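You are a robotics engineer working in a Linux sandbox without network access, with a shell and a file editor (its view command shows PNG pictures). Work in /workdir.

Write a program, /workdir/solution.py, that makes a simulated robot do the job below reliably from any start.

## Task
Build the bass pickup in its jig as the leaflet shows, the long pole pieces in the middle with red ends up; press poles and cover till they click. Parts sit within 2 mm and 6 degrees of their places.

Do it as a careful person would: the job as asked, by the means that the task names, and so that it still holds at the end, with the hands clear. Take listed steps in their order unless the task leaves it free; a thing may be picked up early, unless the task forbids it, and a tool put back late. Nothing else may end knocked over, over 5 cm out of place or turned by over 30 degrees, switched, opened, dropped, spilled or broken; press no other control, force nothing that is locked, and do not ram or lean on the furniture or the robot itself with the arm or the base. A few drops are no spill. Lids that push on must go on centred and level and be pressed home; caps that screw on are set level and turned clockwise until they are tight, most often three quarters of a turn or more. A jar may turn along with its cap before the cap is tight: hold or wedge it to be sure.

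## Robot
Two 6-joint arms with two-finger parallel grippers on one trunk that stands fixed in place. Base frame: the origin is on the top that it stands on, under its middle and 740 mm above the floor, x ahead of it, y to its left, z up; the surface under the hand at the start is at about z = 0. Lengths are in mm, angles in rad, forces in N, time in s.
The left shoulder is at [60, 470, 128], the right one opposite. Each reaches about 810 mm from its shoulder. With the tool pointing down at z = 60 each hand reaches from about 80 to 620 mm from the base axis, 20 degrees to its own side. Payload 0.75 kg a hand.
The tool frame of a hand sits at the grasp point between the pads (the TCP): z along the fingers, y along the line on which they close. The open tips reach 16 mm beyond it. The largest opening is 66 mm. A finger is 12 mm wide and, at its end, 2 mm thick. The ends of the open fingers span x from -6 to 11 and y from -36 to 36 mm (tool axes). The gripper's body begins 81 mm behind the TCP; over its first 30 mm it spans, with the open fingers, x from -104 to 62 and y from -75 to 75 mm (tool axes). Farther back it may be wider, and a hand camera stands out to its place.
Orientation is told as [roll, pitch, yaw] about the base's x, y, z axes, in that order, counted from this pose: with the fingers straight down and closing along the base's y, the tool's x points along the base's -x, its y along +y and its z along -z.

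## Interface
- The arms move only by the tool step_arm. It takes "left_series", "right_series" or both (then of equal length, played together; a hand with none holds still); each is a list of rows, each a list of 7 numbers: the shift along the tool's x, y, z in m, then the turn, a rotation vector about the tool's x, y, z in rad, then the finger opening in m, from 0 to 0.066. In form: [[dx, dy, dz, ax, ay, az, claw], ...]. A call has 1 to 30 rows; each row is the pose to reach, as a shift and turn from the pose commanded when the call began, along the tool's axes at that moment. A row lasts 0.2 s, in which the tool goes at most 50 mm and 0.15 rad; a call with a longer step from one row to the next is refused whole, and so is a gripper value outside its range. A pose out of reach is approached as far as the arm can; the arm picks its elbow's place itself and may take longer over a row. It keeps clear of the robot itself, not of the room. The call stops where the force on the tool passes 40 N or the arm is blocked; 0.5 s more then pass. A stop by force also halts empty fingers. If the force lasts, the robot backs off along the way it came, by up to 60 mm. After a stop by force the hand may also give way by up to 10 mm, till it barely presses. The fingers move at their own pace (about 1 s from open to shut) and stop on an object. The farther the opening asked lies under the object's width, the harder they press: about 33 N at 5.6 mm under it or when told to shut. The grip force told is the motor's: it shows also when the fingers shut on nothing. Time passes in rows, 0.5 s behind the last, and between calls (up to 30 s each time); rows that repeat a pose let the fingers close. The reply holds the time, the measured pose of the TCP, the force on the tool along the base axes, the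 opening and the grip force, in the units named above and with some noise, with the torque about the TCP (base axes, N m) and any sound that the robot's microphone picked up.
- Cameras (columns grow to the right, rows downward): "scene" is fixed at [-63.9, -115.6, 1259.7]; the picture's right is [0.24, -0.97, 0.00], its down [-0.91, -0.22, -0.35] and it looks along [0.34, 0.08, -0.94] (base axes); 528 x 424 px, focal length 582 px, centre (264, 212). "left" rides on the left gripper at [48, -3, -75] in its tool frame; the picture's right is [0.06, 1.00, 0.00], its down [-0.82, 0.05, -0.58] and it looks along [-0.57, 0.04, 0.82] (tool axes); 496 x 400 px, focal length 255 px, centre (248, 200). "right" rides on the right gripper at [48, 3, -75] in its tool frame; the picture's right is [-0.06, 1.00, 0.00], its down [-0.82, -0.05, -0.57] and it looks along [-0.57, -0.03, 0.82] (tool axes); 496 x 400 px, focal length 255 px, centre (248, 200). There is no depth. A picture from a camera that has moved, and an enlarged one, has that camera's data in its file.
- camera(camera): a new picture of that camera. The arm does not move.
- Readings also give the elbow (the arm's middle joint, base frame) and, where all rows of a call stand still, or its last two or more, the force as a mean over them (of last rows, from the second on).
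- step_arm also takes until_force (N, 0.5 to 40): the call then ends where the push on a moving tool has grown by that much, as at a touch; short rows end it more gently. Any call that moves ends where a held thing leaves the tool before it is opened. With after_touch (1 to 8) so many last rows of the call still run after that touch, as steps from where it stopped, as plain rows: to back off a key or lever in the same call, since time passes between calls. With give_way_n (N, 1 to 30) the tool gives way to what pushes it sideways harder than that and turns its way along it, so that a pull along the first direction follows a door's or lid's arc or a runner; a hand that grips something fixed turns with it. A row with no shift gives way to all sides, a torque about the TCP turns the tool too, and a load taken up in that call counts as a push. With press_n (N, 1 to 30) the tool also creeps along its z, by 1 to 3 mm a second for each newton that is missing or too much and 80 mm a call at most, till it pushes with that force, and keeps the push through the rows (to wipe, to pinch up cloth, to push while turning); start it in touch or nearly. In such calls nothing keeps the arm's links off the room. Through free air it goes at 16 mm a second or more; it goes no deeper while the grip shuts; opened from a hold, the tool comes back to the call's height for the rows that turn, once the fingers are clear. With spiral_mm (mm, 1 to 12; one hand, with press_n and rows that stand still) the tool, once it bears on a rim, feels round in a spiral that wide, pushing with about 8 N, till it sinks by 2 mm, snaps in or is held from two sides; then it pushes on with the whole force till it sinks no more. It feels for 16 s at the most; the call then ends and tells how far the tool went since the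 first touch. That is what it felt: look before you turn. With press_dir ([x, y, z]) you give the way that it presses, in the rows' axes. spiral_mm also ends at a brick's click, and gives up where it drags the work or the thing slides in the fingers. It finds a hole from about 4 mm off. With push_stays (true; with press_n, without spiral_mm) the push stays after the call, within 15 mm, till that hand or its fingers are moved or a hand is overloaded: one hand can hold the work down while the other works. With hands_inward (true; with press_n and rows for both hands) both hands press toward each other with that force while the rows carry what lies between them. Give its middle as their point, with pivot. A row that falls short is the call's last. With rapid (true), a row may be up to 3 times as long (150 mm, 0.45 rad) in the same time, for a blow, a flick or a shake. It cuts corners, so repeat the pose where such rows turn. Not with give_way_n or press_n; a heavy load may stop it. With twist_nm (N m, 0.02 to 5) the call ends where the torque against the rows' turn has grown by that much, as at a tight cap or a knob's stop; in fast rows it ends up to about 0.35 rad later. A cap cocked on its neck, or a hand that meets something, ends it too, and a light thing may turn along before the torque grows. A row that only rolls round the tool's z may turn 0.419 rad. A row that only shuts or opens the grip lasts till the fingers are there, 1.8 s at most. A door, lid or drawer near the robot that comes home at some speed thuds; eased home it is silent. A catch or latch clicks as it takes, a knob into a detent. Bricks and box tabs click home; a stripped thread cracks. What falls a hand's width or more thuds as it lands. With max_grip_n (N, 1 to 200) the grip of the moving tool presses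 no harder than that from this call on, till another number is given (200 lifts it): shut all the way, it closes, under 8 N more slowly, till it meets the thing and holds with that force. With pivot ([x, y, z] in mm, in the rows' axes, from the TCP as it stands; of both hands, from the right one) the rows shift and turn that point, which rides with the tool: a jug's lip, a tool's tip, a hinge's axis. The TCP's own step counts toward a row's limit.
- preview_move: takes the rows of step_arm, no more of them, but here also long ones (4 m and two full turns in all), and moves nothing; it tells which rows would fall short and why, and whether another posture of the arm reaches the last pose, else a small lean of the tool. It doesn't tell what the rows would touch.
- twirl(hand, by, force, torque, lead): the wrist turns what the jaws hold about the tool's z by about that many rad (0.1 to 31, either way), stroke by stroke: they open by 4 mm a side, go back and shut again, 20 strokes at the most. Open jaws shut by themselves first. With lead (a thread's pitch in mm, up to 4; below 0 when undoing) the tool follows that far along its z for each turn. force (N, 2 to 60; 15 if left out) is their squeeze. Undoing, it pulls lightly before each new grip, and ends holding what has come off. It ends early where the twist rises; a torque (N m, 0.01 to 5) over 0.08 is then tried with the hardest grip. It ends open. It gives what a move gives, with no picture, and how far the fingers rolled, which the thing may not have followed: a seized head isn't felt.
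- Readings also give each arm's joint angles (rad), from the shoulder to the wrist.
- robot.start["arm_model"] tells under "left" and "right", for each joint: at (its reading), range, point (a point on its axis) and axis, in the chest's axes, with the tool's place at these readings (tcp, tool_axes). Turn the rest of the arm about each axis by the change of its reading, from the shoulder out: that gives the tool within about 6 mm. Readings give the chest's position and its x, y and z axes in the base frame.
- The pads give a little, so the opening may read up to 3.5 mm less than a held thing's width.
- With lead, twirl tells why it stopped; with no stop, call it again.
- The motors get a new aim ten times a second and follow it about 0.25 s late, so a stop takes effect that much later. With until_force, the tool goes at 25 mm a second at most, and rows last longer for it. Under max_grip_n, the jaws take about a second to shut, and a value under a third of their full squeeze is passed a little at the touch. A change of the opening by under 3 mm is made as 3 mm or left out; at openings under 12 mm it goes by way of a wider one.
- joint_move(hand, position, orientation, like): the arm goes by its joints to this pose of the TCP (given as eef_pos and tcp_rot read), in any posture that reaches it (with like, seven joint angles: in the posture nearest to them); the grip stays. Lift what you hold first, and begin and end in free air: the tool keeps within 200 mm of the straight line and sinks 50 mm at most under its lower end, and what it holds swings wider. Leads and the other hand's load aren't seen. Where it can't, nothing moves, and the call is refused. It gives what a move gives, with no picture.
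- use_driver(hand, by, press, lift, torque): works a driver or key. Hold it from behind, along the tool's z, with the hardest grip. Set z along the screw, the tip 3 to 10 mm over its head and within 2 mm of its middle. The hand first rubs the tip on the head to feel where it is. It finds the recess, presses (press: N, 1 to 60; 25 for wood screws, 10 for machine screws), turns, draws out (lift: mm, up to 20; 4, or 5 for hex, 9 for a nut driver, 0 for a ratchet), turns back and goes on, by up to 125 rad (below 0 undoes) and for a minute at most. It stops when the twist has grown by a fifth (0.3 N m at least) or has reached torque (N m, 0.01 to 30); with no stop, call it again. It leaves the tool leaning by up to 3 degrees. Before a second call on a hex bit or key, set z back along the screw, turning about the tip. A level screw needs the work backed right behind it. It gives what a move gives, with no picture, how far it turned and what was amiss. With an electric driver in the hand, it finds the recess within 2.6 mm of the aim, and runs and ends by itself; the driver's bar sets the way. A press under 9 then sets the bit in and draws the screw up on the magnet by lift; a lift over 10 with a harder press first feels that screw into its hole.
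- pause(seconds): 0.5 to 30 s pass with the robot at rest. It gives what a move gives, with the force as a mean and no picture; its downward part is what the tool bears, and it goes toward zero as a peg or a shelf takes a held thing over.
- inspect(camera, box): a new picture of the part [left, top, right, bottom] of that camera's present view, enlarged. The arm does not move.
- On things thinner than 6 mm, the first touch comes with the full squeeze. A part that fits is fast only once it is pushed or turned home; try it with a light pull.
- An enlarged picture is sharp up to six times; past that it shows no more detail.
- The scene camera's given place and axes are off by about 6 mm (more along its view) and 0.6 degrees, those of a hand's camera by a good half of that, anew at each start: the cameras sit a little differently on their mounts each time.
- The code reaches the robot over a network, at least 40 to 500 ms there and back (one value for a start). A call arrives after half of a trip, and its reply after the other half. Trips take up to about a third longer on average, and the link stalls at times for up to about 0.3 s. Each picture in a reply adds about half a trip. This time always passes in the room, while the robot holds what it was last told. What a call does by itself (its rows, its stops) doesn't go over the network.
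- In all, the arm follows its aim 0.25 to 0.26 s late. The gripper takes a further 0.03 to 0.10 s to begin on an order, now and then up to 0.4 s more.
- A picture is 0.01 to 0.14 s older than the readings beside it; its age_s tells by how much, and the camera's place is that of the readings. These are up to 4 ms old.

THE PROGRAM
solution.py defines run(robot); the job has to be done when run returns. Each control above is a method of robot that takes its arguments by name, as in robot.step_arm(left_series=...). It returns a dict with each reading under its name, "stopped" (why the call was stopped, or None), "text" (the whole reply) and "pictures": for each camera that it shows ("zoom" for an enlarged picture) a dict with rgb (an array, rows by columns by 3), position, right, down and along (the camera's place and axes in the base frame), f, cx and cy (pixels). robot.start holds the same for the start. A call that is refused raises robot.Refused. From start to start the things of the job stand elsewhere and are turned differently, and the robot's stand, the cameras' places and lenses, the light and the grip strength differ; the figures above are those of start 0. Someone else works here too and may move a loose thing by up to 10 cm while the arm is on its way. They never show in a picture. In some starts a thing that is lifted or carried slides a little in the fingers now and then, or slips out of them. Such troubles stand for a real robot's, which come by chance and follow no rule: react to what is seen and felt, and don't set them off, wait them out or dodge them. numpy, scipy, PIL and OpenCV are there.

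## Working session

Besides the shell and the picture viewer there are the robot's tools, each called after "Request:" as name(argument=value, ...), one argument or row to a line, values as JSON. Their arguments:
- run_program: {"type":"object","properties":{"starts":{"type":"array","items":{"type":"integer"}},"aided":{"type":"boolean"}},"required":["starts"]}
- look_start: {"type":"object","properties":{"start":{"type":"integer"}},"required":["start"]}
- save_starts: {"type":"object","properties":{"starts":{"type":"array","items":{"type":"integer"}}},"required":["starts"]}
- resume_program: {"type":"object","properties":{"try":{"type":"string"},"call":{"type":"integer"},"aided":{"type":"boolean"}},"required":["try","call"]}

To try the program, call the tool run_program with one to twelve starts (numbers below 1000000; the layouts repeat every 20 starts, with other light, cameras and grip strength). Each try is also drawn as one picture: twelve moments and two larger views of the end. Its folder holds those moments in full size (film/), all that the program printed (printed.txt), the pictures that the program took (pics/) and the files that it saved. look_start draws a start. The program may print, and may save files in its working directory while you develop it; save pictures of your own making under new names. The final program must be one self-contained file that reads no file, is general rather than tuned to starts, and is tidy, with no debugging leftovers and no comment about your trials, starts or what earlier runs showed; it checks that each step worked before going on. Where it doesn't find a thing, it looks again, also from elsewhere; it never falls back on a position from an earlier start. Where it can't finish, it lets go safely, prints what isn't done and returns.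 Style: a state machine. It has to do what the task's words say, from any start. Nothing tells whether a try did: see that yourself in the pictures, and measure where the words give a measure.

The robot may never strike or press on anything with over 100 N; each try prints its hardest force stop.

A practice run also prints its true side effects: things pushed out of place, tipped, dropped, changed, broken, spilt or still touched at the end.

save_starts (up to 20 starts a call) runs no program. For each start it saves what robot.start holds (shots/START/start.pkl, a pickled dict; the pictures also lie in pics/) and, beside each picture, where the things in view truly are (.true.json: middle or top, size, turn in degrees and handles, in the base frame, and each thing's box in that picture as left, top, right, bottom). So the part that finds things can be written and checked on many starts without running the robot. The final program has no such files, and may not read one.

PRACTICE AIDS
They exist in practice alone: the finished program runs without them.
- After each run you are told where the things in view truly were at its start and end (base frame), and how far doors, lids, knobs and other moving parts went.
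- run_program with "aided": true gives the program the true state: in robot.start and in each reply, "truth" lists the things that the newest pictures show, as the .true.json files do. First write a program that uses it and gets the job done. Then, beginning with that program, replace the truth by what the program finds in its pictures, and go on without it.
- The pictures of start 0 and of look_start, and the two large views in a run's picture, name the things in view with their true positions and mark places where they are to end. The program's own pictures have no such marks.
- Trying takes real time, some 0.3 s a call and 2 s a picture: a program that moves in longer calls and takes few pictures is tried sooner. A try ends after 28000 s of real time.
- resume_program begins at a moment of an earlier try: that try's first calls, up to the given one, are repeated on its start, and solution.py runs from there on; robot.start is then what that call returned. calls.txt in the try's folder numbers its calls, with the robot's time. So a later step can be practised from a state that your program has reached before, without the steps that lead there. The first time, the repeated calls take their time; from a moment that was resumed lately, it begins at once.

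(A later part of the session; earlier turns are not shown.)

```bash
cd /workdir; ls; wc -l src/*; cat src/a_math.py src/b_vision.py
```

```text
an1.py
an10.py
an11.py
an12.py
an13.py
an14.py
an2.py
an3.py
an4.py
an5.py
an6.py
an7.py
an8.py
an9.py
base.py
build.sh
dbg.py
dbgrun.py
e1.py
e2.py
e3.py
ed.py
exp.py
kin.py
lib.py
mont.py
pics
plot.py
resume.py
runs
shots
show.py
solution.py
src
start0
tmp
vis0.py
  103 src/a_math.py
  240 src/b_vision.py
  200 src/c_parts.py
  253 src/d_hand.py
  231 src/e_job.py
 1027 total
"""Builds the bass pickup in its jig: long poles, short poles, coils, cover.

The arms' readings are off by millimetres and degrees, so every step is aimed
with the hand cameras: known edges (baseplate, mat grid, parts, fingertips) are
fitted to enlarged pictures.  Lengths are in mm, in the robot's base frame.
"""
import re

import cv2
import numpy as np
from scipy.spatial.transform import Rotation

UP = np.array([0.0, 0.0, 1.0])
DOWN_POSE = np.diag([-1.0, 1.0, -1.0])

# The kit.  Heights are over the table; the plate's frame has y along its length.
MAT_Z, JIG_Z, FLOOR_Z, PLATE_Z = 12.0, 26.0, 28.0, 32.5
GRID, GRID_PHASE = 20.0, (14.0, 14.0)
HOLE_R, POLE_R, CHAMFER, CAP = 4.97, 4.74, 1.19, 3.76
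ROWS, PITCHES = (-12.5, 12.5), (-28.5, -9.5, 9.5, 28.5)
HOLES = [(x, y) for x in ROWS for y in PITCHES]
POLE_LENGTH = {"long": 26.0, "short": 22.0}
FLAT_R = {"long": 3.68, "short": 3.58}

# Colour directions in which an edge is sought.
LIGHT = np.array([0.33, 0.34, 0.33])
YELLOW = np.array([0.5, 0.5, -1.0])
RED = np.array([1.0, -0.7, -0.3])

# Outline of a fingertip in the tool's axes, y counted from its inner face.
FINGER = np.array([[10.0, 7.69, 3.0], [7.35, 1.59, 16.67], [7.55, -0.03, 16.05],
                   [-2.35, -0.1, 15.95], [-9.69, 1.94, -4.0]])
TIP = np.array([2.6, 0.0, 16.0])
FREE_VIEW = np.array([-0.22, 0.0, 0.975])
OPEN = 66.0
POLE_GRIP = 13.5
SAG = 3.0
SHOULDER_PLAY = 0.03
STEERING = 0.65
SHOW = False


def turn(vector):
    return Rotation.from_rotvec(np.array(vector, float)).as_matrix()


def turn_of(matrix):
    return Rotation.from_matrix(matrix).as_rotvec()


def orthonormal(matrix):
    u, _, v = np.linalg.svd(np.array(matrix, float))
    return u @ v


def unit(vector):
    vector = np.asarray(vector, float)
    return vector / np.maximum(np.linalg.norm(vector, axis=-1, keepdims=True), 1e-12)


def wrap(angle, period=2 * np.pi):
    return (angle + period / 2) % period - period / 2


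def heading(vector):
    return float(np.arctan2(vector[1], vector[0]))


def tool_axes(yaw, lean=0.0):
    """Fingers down, the camera looking toward yaw, the tips leaning that way too."""
    return turn(yaw * UP) @ turn([0, -lean, 0]) @ DOWN_POSE


class Pose:
    """A rigid placement: axes R and origin p."""

    def __init__(self, R=None, p=(0, 0, 0)):
        self.R = np.eye(3) if R is None else np.array(R, float)
        self.p = np.array(p, float)

    def __call__(self, points):
        return np.asarray(points, float) @ self.R.T + self.p

    def __matmul__(self, other):
        return Pose(self.R @ other.R, self(other.p))

    def inverse(self):
        return Pose(self.R.T, -self.R.T @ self.p)

    def shifted(self, shift):
        return Pose(self.R, self.p + shift)

    @property
    def yaw(self):
        return heading(self.R[:, 0])

    @property
    def tilt(self):
        return float(np.arccos(np.clip(self.R[2, 2], -1, 1)))


def level(yaw, p):
    return Pose(turn(yaw * UP), p)
class View:
    """A picture with the best known pose of its camera."""

    def __init__(self, picture, pose=None):
        self.rgb = np.asarray(picture["rgb"])[..., :3].astype(np.float32)
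        self.soft = cv2.GaussianBlur(self.rgb, (0, 0), 1.0)
        self.f = float(picture["f"])
        self.centre = np.array([picture["cx"], picture["cy"]], float) - 0.5
        self.size = np.array(self.rgb.shape[1::-1])
        self.pose = pose or given_pose(picture)
        self.hidden = np.zeros(self.rgb.shape[:2], np.uint8)

    def project(self, points):
        x = (np.asarray(points, float) - self.pose.p) @ self.pose.R
        return self.f * x[..., :2] / np.maximum(x[..., 2:], 1.0) + self.centre

    def rays(self, pixels):
        pixels = np.asarray(pixels, float)
        x = np.concatenate([(pixels - self.centre) / self.f, np.ones_like(pixels[..., :1])], -1)
        return unit(x @ self.pose.R.T)

    def on_plane(self, pixels, z):
        rays = self.rays(pixels)
        return self.pose.p + rays * (z - self.pose.p[2]) / np.minimum(rays[..., 2:], -1e-3)

    def scale(self, point):
        """Pixels to the mm at that point."""
        return self.f / max(float((point - self.pose.p) @ self.pose.R[:, 2]), 1.0)

    def sample(self, image, pixels, how=cv2.INTER_LINEAR):
        flat = np.clip(np.asarray(pixels, np.float32).reshape(-1, 2), -1e4, 1e4)
        count, width = len(flat), 512
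        flat = np.vstack([flat, np.zeros((-count % width or width, 2), np.float32)])
        out = cv2.remap(image, flat.reshape(-1, width, 2), None, how,
                        borderMode=cv2.BORDER_REPLICATE)
        out = out.reshape(len(flat), -1)[:count]
        return out.reshape(np.shape(pixels)[:-1] + image.shape[2:])

    def sees(self, pixels, margin=3):
        inside = np.all((pixels > margin) & (pixels < self.size - 1 - margin), -1)
        return inside & (self.sample(self.hidden, pixels, cv2.INTER_NEAREST) == 0)

    def hide(self, points, grow=3):
        """Marks the outline of a convex thing as hiding what lies behind it."""
        hull = cv2.convexHull(np.clip(self.project(points), -5e3, 5e3).astype(np.int32))
        cv2.fillConvexPoly(self.hidden, hull, 1)
        if grow:
            cv2.polylines(self.hidden, [hull], True, 1, 2 * int(grow))

    def from_above(self, centre, half, res):
        """The level plane through centre as a map; also where it is seen, and its places."""
        x = centre[0] + np.arange(-half[0], half[0], 1 / res)
        y = centre[1] + np.arange(-half[1], half[1], 1 / res)
        places = np.stack(np.broadcast_arrays(x[None], y[:, None], centre[2]), -1)
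        pixels = self.project(places)
        blur = 0.4 * self.scale(np.asarray(centre, float)) / res
        image = cv2.GaussianBlur(self.rgb, (0, 0), float(np.clip(blur, 0.5, 4)))
        return self.sample(image, pixels), self.sees(pixels, 1), places


def given_pose(picture):
    axes = np.array([picture["right"], picture["down"], picture["along"]], float).T
    return Pose(orthonormal(axes), picture["position"])


def tint(rgb, direction):
    """How far the colour lies that way, whatever the brightness."""
    return np.log(rgb + 10.0) @ direction


def blueness(rgb):
    return np.log(rgb[..., 2] + 10.0) - np.log(rgb[..., 0] + 10.0)


# An edge is an array of samples: place, direction along it, direction across it.

def line(a, b, across, step=2.0):
    a, b = np.array(a, float), np.array(b, float)
    n = max(2, int(np.linalg.norm(b - a) / step))
    places = a + (b - a) * ((np.arange(n) + 0.5) / n)[:, None]
    return np.hstack([places, np.tile(unit(b - a), (n, 1)), np.tile(across, (n, 1))])


def circle(centre, radius, n=24, middle=0.0, span=2 * np.pi):
    a = middle + span * ((np.arange(n) + 0.5) / n - 0.5)
    out = np.stack([np.cos(a), np.sin(a), 0 * a], 1)
    return np.hstack([np.array(centre, float) + radius * out, np.cross(UP, out), out])


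def rectangle(a, b, z, corner=1.5, step=2.0):
    sides = [line([s * a, corner - b, z], [s * a, b - corner, z], [s, 0, 0], step) for s in (1, -1)]
    ends = [line([corner - a, s * b, z], [a - corner, s * b, z], [0, s, 0], step) for s in (1, -1)]
    return np.vstack(sides + ends)


def facing(edge, eye):
    """Cosine between each sample's outward direction and the level way to the eye."""
    return np.sum(unit((eye - edge[:, :3]) * [1, 1, 0]) * edge[:, 6:], 1)


def placed(edge, pose):
    return np.hstack([pose(edge[:, :3]), edge[:, 3:6] @ pose.R.T, edge[:, 6:] @ pose.R.T])


def profiles(view, edge, reach):
    """Colours across each sample of an edge, reach pixels to either side."""
    pixels = view.project(edge[:, :3])
    along = unit(view.project(edge[:, :3] + 0.1 * edge[:, 3:6]) - pixels)
    across = np.stack([-along[:, 1], along[:, 0]], 1)
    outward = view.project(edge[:, :3] + 0.1 * edge[:, 6:]) - pixels
    across *= np.where(np.sum(across * outward, 1) < 0, -1, 1)[:, None]
    row = pixels[:, None] + np.arange(-reach, reach + 1.0)[None, :, None] * across[:, None]
    colours = sum(view.sample(view.soft, row + k * along[:, None]) for k in (-2, 0, 2)) / 3
    return pixels, across, colours


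def find_edge(view, edge, colour, reach):
    """Seeks each sample's edge nearby; gives its pixel, normal and strength (0: none).

    colour is the way the colour changes outward, "any" or "grid" (a light line on blue).
    """
    pixels, across, colours = profiles(view, edge, reach + 4)
    light = colours @ LIGHT
    if isinstance(colour, str) and colour == "grid":
        score = light[:, 3:-3] - np.maximum(light[:, :-6], light[:, 6:])
        score = score * (blueness(colours).min(1) > 0.1)[:, None]
    else:
        change = (colours[:, 4:-2] - colours[:, 2:-4]) / 2
        score = np.linalg.norm(change, axis=2) / 1.7 if isinstance(colour, str) else change @ colour
    steps = np.arange(-reach - 1, reach + 2.0)
    relative = score / (light[:, 3:-3] + 25)
    peak = (score[:, 1:-1] >= score[:, :-2]) & (score[:, 1:-1] >= score[:, 2:])
    near = 1 - 0.5 * (steps[1:-1] / (reach + 1)) ** 2
    k = np.argmax(relative[:, 1:-1] * peak * near, 1) + 1
    i = np.arange(len(k))
    a, b, c = score[i, k - 1], score[i, k], score[i, k + 1]
    offset = steps[k] + np.clip(0.5 * (a - c) / np.minimum(a - 2 * b + c, -1e-6), -0.5, 0.5)
    found = pixels + offset[:, None] * across
    good = peak[i, k - 1] & (relative[i, k] > 0.012) & (b > 0.9) & view.sees(found)
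    return found, across, np.where(good, relative[i, k], 0.0)


def fit(views, model, pose, loose, reach, pivot=None):
    """Moves a model's pose till its edges lie on those of the views.

    model(eye) lists (edge, colour) in its own frame as seen from eye.  loose is the
    doubt in the pose: three turns and three shifts, in the model's axes, about pivot.
    reach is how far edges are sought at first, in mm.  Gives the pose and, for each
    edge, how many of its samples were met and how many were in sight.
    """
    pivot = np.zeros(3) if pivot is None else np.asarray(pivot, float)
    prior = np.diag(1 / np.asarray(loose, float) ** 2)
    start, x = pose, np.zeros(6)
    models = [model(pose.inverse()(view.pose.p)) for view in views]
    scales = [view.scale(pose(pivot)) for view in views]
    rounds = 2 + max(0, int(np.ceil(np.log(max(reach * max(scales), 2) / 2) / np.log(1.6))))
    for k in range(rounds):
        marks = []
        for view, edges, scale in zip(views, models, scales):
            pixels = int(max(2, round(reach * scale / 1.6 ** k)))
            for number, (edge, colour) in enumerate(edges):
                edge = edge[view.sees(view.project(pose(edge[:, :3])))]
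                if len(edge):
                    found = find_edge(view, placed(edge, pose), colour, pixels)
                    marks.append((view, number, edge[:, :3], *found, pixels))
        for _ in range(4):
            H, g = prior.copy(), -prior @ x
            for view, _, points, found, across, strength, pixels in marks:
                miss = np.sum((found - view.project(pose(points))) * across, 1)
                cam = (pose(points) - view.pose.p) @ view.pose.R
                depth = np.maximum(cam[:, 2:], 1.0)
                slope = np.hstack([across, -np.sum(across * cam[:, :2], 1)[:, None] / depth])
                slope = view.f / depth * slope @ view.pose.R.T @ start.R
                J = np.hstack([np.cross((points - pivot) @ turn(x[:3]).T, slope), slope])
                spread = max(0.5, pixels / 4)
                w = np.minimum(strength / 0.04, 1) / (1 + (miss / spread) ** 2) / (2 * spread) ** 2
                H += J.T @ (J * w[:, None])
                g += J.T @ (w * miss)
            x += np.linalg.solve(H, g)
            pose = start @ Pose(turn(x[:3]), pivot + x[3:] - turn(x[:3]) @ pivot)
    tally = np.zeros((len(models[0]), 2), int)
    for view, number, points, found, across, strength, _ in marks:
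        miss = np.sum((found - view.project(pose(points))) * across, 1)
        tally[number] += [np.sum((strength > 0) & (np.abs(miss) < 1.2)), len(points)]
    return pose, tally


def likeliest(view, edges, poses):
    """The one of many poses that lays the edges on the clearest changes of colour; its score."""
    R, p = np.array([pose.R for pose in poses]), np.array([pose.p for pose in poses])
    score = np.zeros(len(poses))
    for edge, colour in edges:
        points = np.einsum("nij,mj->nmi", R, edge[::2, :3]) + p[:, None]
        pixels = view.project(points)
        along = unit(view.project(points + 0.1 * np.einsum("nij,mj->nmi", R, edge[::2, 3:6])) - pixels)
        across = 2.0 * along[..., ::-1] * [-1, 1]
        a, b = view.sample(view.soft, pixels + across), view.sample(view.soft, pixels - across)
        change = np.linalg.norm(a - b, axis=-1) / ((a + b) @ LIGHT / 2 + 25)
        score += np.where(view.sees(pixels), np.minimum(change, 0.25), 0.08).sum(1)
    return poses[int(np.argmax(score))], score.max() / sum(len(edge[::2]) for edge, _ in edges)


def share(tally):
    met, sought = np.reshape(tally, (-1, 2)).sum(0)
    return met / max(sought, 1)


def match(image, seen, paint, half, res, count=1, step=6):
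    """Best matches of a painted pattern in a map: (score, row, column, yaw) each."""
    image = np.where(seen, image, np.median(image[seen])).astype(np.float32)
    n = int(np.hypot(*half) * res) + 1
    image = cv2.copyMakeBorder(image, n, n, n, n, cv2.BORDER_REPLICATE)
    y, x = np.mgrid[-n:n + 1, -n:n + 1] / res
    best, yaws = np.full(seen.shape, -1.0), np.zeros(seen.shape)
    for yaw in np.radians(np.arange(0, 180, step)):
        u, v = x * np.cos(yaw) + y * np.sin(yaw), y * np.cos(yaw) - x * np.sin(yaw)
        inside = ((np.abs(u) < half[0]) & (np.abs(v) < half[1])).astype(np.float32)
        pattern = cv2.GaussianBlur(paint(u, v).astype(np.float32), (0, 0), 1.2 * res)
        pattern = (pattern - pattern[inside > 0].mean()) * inside
        total, squares, product = (cv2.matchTemplate(a, b, cv2.TM_CCORR) for a, b in (
            (image, inside), (image * image, inside), (image, pattern)))
        spread = np.maximum(squares - total ** 2 / inside.sum(), 0) + 0.03 ** 2 * inside.sum()
        score = product / np.sqrt(spread * np.sum(pattern ** 2))
        yaws[score > best] = yaw
        best = np.maximum(best, score)
    best[~seen] = -1
    found = []
    for _ in range(count):
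        row, column = np.unravel_index(np.argmax(best), best.shape)
        found.append((float(best[row, column]), row, column, yaws[row, column]))
        cv2.circle(best, (int(column), int(row)), int(min(half) * res * 1.2), -1, -1)
    return found


def spots(u, v, places, radius):
    return np.any([np.hypot(u - x, v - y) < radius for x, y in places], 0)


def box(u, v, a, b):
    return (np.abs(u) < a) & (np.abs(v) < b)
```

```bash
cd /workdir; cat src/c_parts.py
```

```text
def finger_edges(gap):
    outer, corner, near, far, root = FINGER
    edges = []
    for s in (1, -1):
        side = lambda point: (point + [0, gap / 2, 0]) * [1, s, 1]
        edges += [line(side(outer), side(corner + 0.08 * (outer - corner)), UP, 0.7),
                  line(side(near + 0.08 * (far - near)), side(far + 0.08 * (near - far)),
                       [0, -s, 0], 0.7),
                  line(side(far + 0.08 * (root - far)), side(root), [0, -s, 0], 1.0)]
    return np.vstack(edges)


def finger_bodies(gap):
    """Points whose hull covers each finger as its own camera sees it."""
    outer, corner, near, far, root = FINGER
    points = np.vstack([FINGER, corner + 3 * (outer - corner), far + 3.2 * (root - far),
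                        [[14, 60, -24], [-20, 60, -45], [14, 38, -6]]])
    return [(points + [0, gap / 2, 0]) * [1, s, 1] for s in (1, -1)]


def camera_shift(view, gap):
    """How far the hand camera sits from its given place; the view is in tool axes."""
    edge = finger_edges(gap)
    light = np.log(view.soft @ LIGHT + 10).astype(np.float32)
    steps = np.meshgrid(np.arange(-12, 12.1, 0.6), np.arange(-12, 12.1, 0.6), np.arange(-14, 14.1, 1.4))
    shifts = np.stack(steps, -1).reshape(-1, 1, 3) @ view.pose.R.T
    outer, inner = (view.sample(light, view.project(edge[::4, :3] + s * edge[::4, 6:] + shifts))
                    for s in (0.7, -0.7))
    shift = shifts[np.argmax(np.clip(outer - inner, -0.3, 0.3).mean(1)), 0]
    pose, tally = fit([view], lambda eye: [(edge, LIGHT)], Pose(p=shift),
                      [1e-4] * 3 + [5] * 3, 1.0, TIP)
    return -pose.p, share(tally)


def paint_plate(u, v):
    brass = (box(u, v, 28, 48) & ~box(u, v, 25, 45)) | (box(u, v, 12, 58) & ~box(u, v, 25, 45))
    return 1.0 * (brass | spots(u, v, HOLES, 4.6)) - 0.8 * ~box(u, v, 44, 74)


def plate_edges(eye, empty=HOLES):
    top, foot = rectangle(24.92, 44.9, PLATE_Z), rectangle(24.92, 44.9, FLOOR_Z)
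    near = facing(top, eye) > 0
    sides = np.vstack([top[~near], foot[near]])
    rims = [np.zeros((0, 9))]
    for x, y in empty:
        rim, floor = circle([x, y, PLATE_Z], HOLE_R), circle([x, y, FLOOR_Z], HOLE_R)
        if eye[2] - PLATE_Z > 0.62 * np.hypot(eye[0] - x, eye[1] - y):
            rims += [rim[facing(rim, eye) > 0.45], floor[facing(floor, eye) < -0.6]]
    return [(sides, YELLOW), (np.vstack(rims), -YELLOW)]


def grid_edges(phase, around, half=130.0):
    """The mat's lines near a point of the plate's frame."""
    edges = []
    for axis in (0, 1):
        first = np.ceil((around[axis] - half - phase[axis]) / GRID) * GRID + phase[axis]
        for at in np.arange(first, around[axis] + half, GRID):
            ends = np.full((2, 3), MAT_Z)
            ends[:, axis], ends[:, 1 - axis] = at, around[1 - axis] + np.array([-half, half])
            edge = line(*ends, np.eye(3)[axis], 4.0)
            edges.append(edge[np.abs(wrap(edge[:, 1 - axis] - phase[1 - axis], GRID)) > 2])
    return np.vstack(edges)


def on_mat(view, edge, pose):
    """The samples of an edge that show in blue surroundings."""
    pixels = view.project(pose(edge[:, :3]))
    blue = cv2.erode((blueness(view.soft) > 0.12).astype(np.uint8), np.ones((7, 7), np.uint8))
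    return edge[view.sees(pixels) & (view.sample(blue, pixels, cv2.INTER_NEAREST) > 0)]


def grid_phase(view, board, around, half=70.0):
    """Where the mat's lines lie in the board's axes as this view tells."""
    steps = np.arange(-half, half, 0.5)
    points = np.stack(np.broadcast_arrays(around[0] + steps[None], around[1] + steps[:, None], MAT_Z), -1)
    pixels = view.project(board(points))
    colours = view.sample(view.soft, pixels)
    blue = ((blueness(colours) > 0.12) & view.sees(pixels)).astype(np.uint8)
    blue = cv2.erode(blue, np.ones((13, 13), np.uint8))
    light = np.log(colours @ LIGHT + 10).astype(np.float32)
    ridges = np.clip(light - cv2.blur(light, (11, 11)), 0, 0.1) * blue
    phase = []
    for axis in (0, 1):
        folded = ridges.sum(axis).reshape(-1, int(2 * GRID)).sum(0)
        folded = folded / (blue.sum(axis).reshape(-1, int(2 * GRID)).sum(0) + 50)
        folded = sum(np.roll(folded, k) for k in range(-2, 3))
        phase.append((around[axis] - half + 0.5 * np.argmax(folded)) % GRID)
    return np.array(phase)


def fit_board(view, board, landmarks, around, half, tilt, reach):
    """The board's pose as the baseplate and the mat round a point tell it, or None."""
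    grid = on_mat(view, grid_edges(GRID_PHASE, around, half), board)
    model = lambda eye: landmarks(eye) + [(grid, "grid")]
    pose, tally = fit([view], model, board, [tilt] * 3 + [4, 4, 6], reach, around)
    plate, mat = tally[:-1].sum(0), tally[-1]
    good = share(tally) > 0.6 and plate[0] + mat[0] > 60 and (plate[1] < 40 or share(plate) > 0.5)
    if not good: print(' no fix', tally.tolist(), note())
    return pose if good else None


def track_board(view, board, landmarks, wide):
    """The board's pose, from a guess that is 2 mm off (wide: up to 9 mm), or None."""
    around = board.inverse()(view.on_plane(view.size * [0.5, 0.3], MAT_Z))
    guesses = [board]
    if wide:
        guesses.insert(0, board @ Pose(p=[*wrap(grid_phase(view, board, around) - GRID_PHASE, GRID), 0]))
    for guess in guesses:
        pose = fit_board(view, guess, landmarks, around, 130, 0.03, 4.5 if wide else 2.5)
        if pose is not None:
            return pose
    return None


def find_board(view, around, landmarks):
    """The board's pose, with its baseplate anywhere near a place, or None."""
    res, middle = 0.7, PLATE_Z * UP
    image, seen, places = view.from_above([around[0], around[1], PLATE_Z - 2], (200, 260), res)
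    if seen.sum() < 5000:
        return None
    for score, row, column, yaw in match(tint(image, YELLOW), seen, paint_plate, (50, 80), res, 2):
        if score > 0.35:
            pose = level(wrap(yaw, np.pi), places[row, column] * [1, 1, 0])
            pose = fit([view], landmarks, pose, [0.05] * 3 + [8, 8, 15], 4.0, middle)[0]
            for half in (85, 150):
                pose = pose and fit_board(view, pose, landmarks, middle, half, 0.08, 3.5)
            if pose is not None:
                return pose
    return None


def pole_edges(eye, kind, lowest=0.0):
    """A pole standing on its frame's origin, in sight from that height up."""
    length, toward = POLE_LENGTH[kind], heading(eye)
    slope = (eye[2] - length) / max(np.hypot(*eye[:2]), 1e-3)
    collar = (length - CAP, -RED) if kind == "long" else (length - CHAMFER, "any")
    edges = [(circle([0, 0, length], FLAT_R[kind], 20, toward, 2.4), "any"),
             (circle([0, 0, length], FLAT_R[kind], 16, toward + np.pi, 1.7 if slope < 1.2 else 3.4), "any"),
             (circle([0, 0, collar[0]], POLE_R - 0.03, 24, toward, 2.4), collar[1])]
    grazing = np.arccos(min(POLE_R / max(np.hypot(*eye[:2]), 1e-3), 1.0))
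    outs = [turn((toward + s * grazing) * UP)[:, 0] for s in (1, -1)]
    edges.append((np.vstack([line(POLE_R * out + (lowest + 2) * UP, POLE_R * out + (length - 4) * UP,
                                  out, 0.7) for out in outs]), "any"))
    if lowest == 0:
        edges.append((circle([0, 0, CHAMFER], POLE_R, 24, toward, 2.4), "any"))
    return edges


def pole_body(kind):
    return np.vstack([circle(z * UP, POLE_R, 12)[:, :3] for z in (0, POLE_LENGTH[kind])])


def held_pole(view, tool, kind, guess):
    """Where a pole sits in the fingers (tool axes), or None.  It can only slide and rock."""
    model = lambda eye: pole_edges(eye, kind)
    top, start = POLE_LENGTH[kind] * UP, tool @ guess
    rock, ray = guess.R.T @ [0, 1, 0], unit(start.inverse()(view.pose.p) - top)
    tries = [start @ Pose(turn(a * rock), top - turn(a * rock) @ top + b * np.cross(rock, ray) + c * ray)
             for a in np.arange(-0.2, 0.21, 0.025) for b in np.arange(-5, 5.1, 0.35) for c in (-4, 0, 4)]
    pose = likeliest(view, model(start.inverse()(view.pose.p)), tries)[0]
    pose, tally = fit([view], model, pose, [0.03, 0.03, 1e-4, 2, 2, 2], 0.6, top)
    if SHOW or share(tally) < 0.8: print('  held tally', tally.tolist())
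    return tool.inverse() @ pose if share(tally) > 0.65 and tally[-1, 0] >= 8 else None


def is_red(view, point):
    return tint(view.sample(view.soft, view.project(point)), RED) > 0.55


def standing_pole(view, kind, foot, doubt, lowest=10.0, loose=(0.003, 0.3)):
    """An upright pole of that kind with its foot near a place, or None."""
    model = lambda eye: pole_edges(eye, kind, lowest)
    top, steps = POLE_LENGTH[kind] * UP, np.arange(-doubt, doubt + 0.1, 0.35)
    tries = [Pose(p=foot + [x, y, 0]) for x in steps for y in steps]
    pose = likeliest(view, model(view.pose.p - foot), tries)[0]
    pose, tally = fit([view], model, pose, [loose[0], loose[0], 1e-4, 2, 2, loose[1]], 0.6, top)
    if SHOW or share(tally[:3]) < 0.8: print('  standing tally', tally.tolist())
    clear = share(tally[:3]) > 0.7 and tally[:3, 0].sum() >= 30
    return pose if clear and is_red(view, pose(top)) == (kind == "long") else None


def small_things(view, z):
    """Pole-sized patches that differ in hue from their surroundings: (pixel, redness, area) each."""
    scale = view.scale(view.on_plane(view.size * [0.5, 0.25], z))
    disc = cv2.getStructuringElement(cv2.MORPH_ELLIPSE, (2 * int(8.5 * scale) + 1,) * 2)
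    yellow, red = (tint(view.soft, colour).astype(np.float32) for colour in (YELLOW, RED))
    masks = [cv2.morphologyEx(red, cv2.MORPH_TOPHAT, disc) > 0.5,
             cv2.morphologyEx(yellow, cv2.MORPH_BLACKHAT, disc) > 0.25,
             cv2.morphologyEx(yellow, cv2.MORPH_TOPHAT, disc) > 0.25]
    things = []
    for mask in masks:
        mask = (mask & (view.hidden == 0)).astype(np.uint8)
        mask = cv2.morphologyEx(mask, cv2.MORPH_OPEN, np.ones((int(3 * scale) + 1,) * 2, np.uint8))
        count, labels, stats, middles = cv2.connectedComponentsWithStats(mask)
        for k in range(1, count):
            size = stats[k, 2:] / view.scale(view.on_plane(middles[k], z)) ** np.array([1, 1, 2])
            fresh = all(np.linalg.norm(middles[k] - other[0]) > 7 * scale for other in things)
            if fresh and 22 < size[2] < 420 and size[:2].max() < 40 and view.rays(middles[k])[2] < -0.5:
                things.append((middles[k], np.percentile(red[labels == k], 85), size[2]))
    return things
```

```bash
cd /workdir; cat src/d_hand.py
```

```text
class Chain:
    """An arm's kinematics, from the model that the robot gives."""

    def __init__(self, start, side):
        model = start["arm_model"][side]
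        chest = Pose(orthonormal(np.array(start["chest axes"]).T), start["chest position"])
        self.used = [i for i, axis in enumerate(model["axis"]) if np.linalg.norm(axis) > 0.5]
        self.home = np.array(model["at"])[self.used]
        self.range = np.array(model["range"])[self.used]
        self.points = chest(np.array(model["point"])[self.used])
        self.axes = unit(np.array(model["axis"])[self.used]) @ chest.R.T
        self.tool = chest @ Pose(orthonormal(np.array(model["tool_axes"]).T), model["tcp"])

    def forward(self, q):
        pose, axes, points = Pose(), [], []
        turns = Rotation.from_rotvec(self.axes * (q - self.home)[:, None]).as_matrix()
        for axis, point, R in zip(self.axes, self.points, turns):
            axes.append(pose.R @ axis)
            points.append(pose(point))
            pose = pose @ Pose(R, point - R @ point)
        pose = pose @ self.tool
        return pose, np.vstack([np.cross(axes, pose.p - np.array(points)).T, np.transpose(axes)])

    def inverse(self, goal, q):
        """Joint angles for a pose, sought from q on, and whether they meet it."""
        q, weights = np.array(q, float), np.array([1, 1, 1, 200, 200, 200.0])
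        for _ in range(60):
            pose, J = self.forward(q)
            miss = np.r_[goal.p - pose.p, turn_of(goal.R @ pose.R.T)] * weights
            if np.linalg.norm(miss) < 1e-3:
                return q, True
            J = J * weights[:, None]
            step = np.linalg.solve(J.T @ J + 4 * np.eye(6), J.T @ miss)
            q += step * min(1, 0.35 / np.abs(step).max())
        return q, False


class Way:
    """The path on which a point of the tool comes down to its place at a goal pose.

    The last stretch follows axis.  Above it the path slants, which keeps the joints
    turning one way, out of their play.
    """

    def __init__(self, hand, goal, point, axis=UP, straight=0.0):
        self.goal, self.point, self.straight = goal, point, straight
        self.axis, self.out = axis / axis[2], hand.outward(goal(point))
        self.slant = 0.2 * self.out + 0.1 * np.cross(UP, self.out)

    def at(self, height):
        return self.goal(self.point) + height * self.axis + max(height - self.straight, 0) * self.slant


class Hand:
    """An arm with its camera.  pose is where the tool truly is, as far as is known."""

    def __init__(self, robot, side):
        self.robot, self.side = robot, side
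        self.chain = Chain(robot.start, side)
        self.shoulder = self.chain.points[0]
        self.lens = robot.start["pictures"][side]
        self.given_mount = self.chain.tool.inverse() @ given_pose(self.lens)
        self.mount = self.given_mount
        self.offsets, self.base, self.fixed_at = np.zeros(6), np.zeros(3), np.zeros(6)
        self.doubt = np.diag([0.04] * 6 + [15.0, 15.0, 4.0]) ** 2
        self.opening = OPEN
        self.clicks = 0
        self.take(robot.start)
        self.command = Pose(DOWN_POSE, self.reading.p)

    # Readings

    def take(self, reply):
        self.reply = reply
        self.gap = reply[self.side + "_finger_gap"]
        self.force = np.array(reply[self.side + "_ft_force"])
        self.clicks += bool(re.search(r"heard:.*(snap|click)", reply.get("text", "")))
        self.q = np.array(reply[self.side + "_joint angles"])[self.chain.used]
        axes = Rotation.from_euler("xyz", reply[self.side + "_tcp_rot"]).as_matrix()
        self.read(Pose(axes @ DOWN_POSE, reply[self.side + "_eef_pos"]))

    def read(self, reading):
        self.reading = reading
        self.q = self.chain.inverse(reading, self.q)[0]
        self.pose = self.chain.forward(self.q + self.offsets)[0].shifted(self.base)

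    def correct(self, pose):
        """Takes this as the tool's true pose.

        A Kalman filter puts the difference down to the joints' offsets and the arm's base.
        """
        self.doubt += (np.linalg.norm(self.q - self.fixed_at) + 0.3) * np.diag([0.002] * 6 + [1.0] * 3) ** 2
        self.fixed_at = self.q.copy()
        for _ in range(3):
            H = np.hstack([self.chain.forward(self.q + self.offsets)[1], np.eye(6, 3)])
            gain = self.doubt @ H.T @ np.linalg.inv(H @ self.doubt @ H.T)
            change = gain @ np.r_[pose.p - self.pose.p, turn_of(pose.R @ self.pose.R.T)]
            self.offsets, self.base = self.offsets + change[:6], self.base + change[6:]
            self.read(self.reading)
        self.doubt -= gain @ H @ self.doubt

    # Reach

    def outward(self, point):
        return unit((point - self.shoulder) * [1, 1, 0])

    def swing(self, pose):
        """The tool's yaw, counted on from straight out of the shoulder."""
        out = heading(self.outward(pose.p))
        return out + wrap(heading(np.cross(pose.R[:, 1], UP)) - out)

    def solve(self, goal):
        """The true joint angles at a goal, or None where it is out of reach."""
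        round_by = heading(self.outward(goal.p)) - heading(self.outward(self.chain.tool.p))
        seed = np.array([self.chain.home[0], 0.4, 1.2, 0.0, 1.2, self.chain.home[5]])
        seed[0] += round_by * np.sign(self.chain.axes[0, 2])
        seed[5] += (self.swing(goal) - round_by) * np.sign(self.chain.axes[5, 2])
        q, met = self.chain.inverse(goal.shifted(-self.base), seed)
        inside = np.all(np.abs(q - self.offsets - self.chain.range.mean(1))
                        < np.ptp(self.chain.range, axis=1) / 2 - 0.08)
        return q if met and inside else None

    def reaches(self, goal, above=55.0):
        spare = 8 * self.outward(goal.p)
        return all(self.solve(goal.shifted(spare + z * UP)) is not None for z in (0, above))

    # Moves

    def play(self, path, **options):
        """Commands a list of poses, one a row.  Tells whether it ran to its end."""
        back = self.command.inverse()
        rows = [[float(x) for x in (*back(pose.p) / 1000, *turn_of(back.R @ pose.R).round(7),
                                    self.opening / 1000)] for pose in path]
        self.take(self.robot.step_arm(**{self.side + "_series": rows}, **options))
        self.command = self.reading if self.reply["stopped"] else path[-1]
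        return not self.reply["stopped"]

    def travel(self, end, step=30.0, rest=0, **options):
        start = self.command
        yaw = (self.swing(end) - self.swing(start)) * UP
        tilt, shift = turn_of(end.R @ (turn(yaw) @ start.R).T), end.p - start.p
        angle = np.linalg.norm(yaw) + np.linalg.norm(tilt)
        count = int(np.ceil(max(np.linalg.norm(shift) / step, angle / 0.14, 1)))
        path = [Pose(turn(s * tilt) @ turn(s * yaw) @ start.R, start.p + s * shift)
                for s in np.arange(1, count + 1) / count] + [end] * rest
        return all(self.play(path[k:k + 30], **options) for k in range(0, len(path), 30))

    def shift(self, by, **options):
        return self.travel(self.command.shifted(by), **options)

    def go(self, goal, **options):
        """Moves to within a centimetre or so of a true pose."""
        q = self.solve(goal)
        if q is None:
            aim = Pose(self.reading.R @ self.pose.R.T @ goal.R, goal.p + self.reading.p - self.pose.p)
        else:
            aim = self.chain.forward(q - self.offsets)[0]
        return self.travel(aim.shifted(SAG * UP), **options)

    def grip(self, opening, **options):
        self.opening = opening
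        self.play([self.command] * 2, **options)

    def miss(self, way):
        """How far the point is beside its way, and how high on it."""
        height = (self.pose(way.point) - way.at(0))[2]
        return self.pose(way.point) - way.at(height), height

    def align(self, way, height):
        """Turns the tool as at the way's goal and puts the point at that height."""
        step = way.at(height) - self.pose.p - way.goal.R @ way.point
        self.travel(Pose(way.goal.R @ self.pose.R.T @ self.command.R, self.command.p + step))

    def askew(self, way):
        return np.linalg.norm(turn_of(way.goal.R @ self.pose.R.T))

    def hover(self, way, height):
        """Comes to about that height on a way, from above.  Tells whether it is there."""
        self.go(way.goal.shifted(way.at(height + 32) - way.at(0)))
        self.shift(way.at(height + 16) - self.pose(way.point), step=12)
        self.align(way, height + 8)
        self.lower(way, height, 4.0)
        aside, above = self.miss(way)
        return np.linalg.norm(aside) < 5 and abs(above - height) < 8

    def lower(self, way, height, step=2.5, give=6.0):
        """Steers down a way to that height in short steps.  Tells whether it got there.

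        It gives up once the command has run on by give mm without the tool following.
        """
        lags = [self.reading.p[2] - self.command.p[2]]
        for _ in range(40):
            aside, above = self.miss(way)
            if above < height + 0.5:
                return True
            drop = min(step, above - height + 0.3)
            if not self.shift(way.at(above - drop) - way.at(above) - STEERING * aside):
                break
            lags.append(self.reading.p[2] - self.command.p[2])
            if lags[-1] - np.percentile(lags, 25) > give:
                break
        return False

    def lift(self, height, straight=0.0):
        """Raises the tool, the first stretch dead straight."""
        start = self.pose.p.copy()
        q = self.chain.inverse(self.command, self.q)[0]
        q[1] -= SHOULDER_PLAY
        self.play([self.chain.forward(q)[0]])
        for _ in range(int(straight)):
            moved = self.pose.p - start
            if moved[2] > straight:
                break
            self.shift(3 * UP - 0.7 * moved * [1, 1, 0])
        self.shift((start + height * UP - self.pose.p) * [0.7, 0.7, 1], step=15)

    # Pictures

    def look(self, point=None, zoom=1.0):
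        """A picture, enlarged round a point if one is given."""
        if point is None:
            picture = self.robot.camera(camera=self.side)["pictures"][self.side]
        else:
            camera = View(self.lens, self.pose @ self.mount)
            size = np.round(camera.size / zoom)
            corner = np.round(np.clip(camera.project(point) - size / 2, 0, camera.size - size))
            frame = [int(x) for x in (*corner, *(corner + size))]
            picture = self.robot.inspect(camera=self.side, box=frame)["pictures"]["zoom"]
        self.read(given_pose(picture) @ self.given_mount.inverse())
        view = View(picture, self.pose @ self.mount)
        for finger in finger_bodies(self.gap):
            view.hide(self.pose(finger))
        return view

    def face(self, point, distance, yaw=None, lean=-0.15):
        """Goes where the camera has the point in its free view, leaning as little as it can."""
        yaw = heading(self.outward(point)) if yaw is None else yaw
        for lean in np.arange(lean, 0.9, 0.07):
            axes = tool_axes(yaw, lean)
            goal = Pose(axes, point - axes @ (self.mount.p + distance * FREE_VIEW))
            if self.reaches(goal, 10):
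                self.opening = OPEN
                return self.go(goal, rest=2)
        return False

    def find_own_camera(self):
        """Sets the camera's place on the hand from how it sees the open fingertips."""
        view = self.look(self.pose(TIP), 2)
        view.pose, view.hidden = self.given_mount, 0 * view.hidden
        shift, met = camera_shift(view, self.gap)
        if met > 0.7:
            self.mount = self.given_mount.shifted(shift)
        return met > 0.7
```

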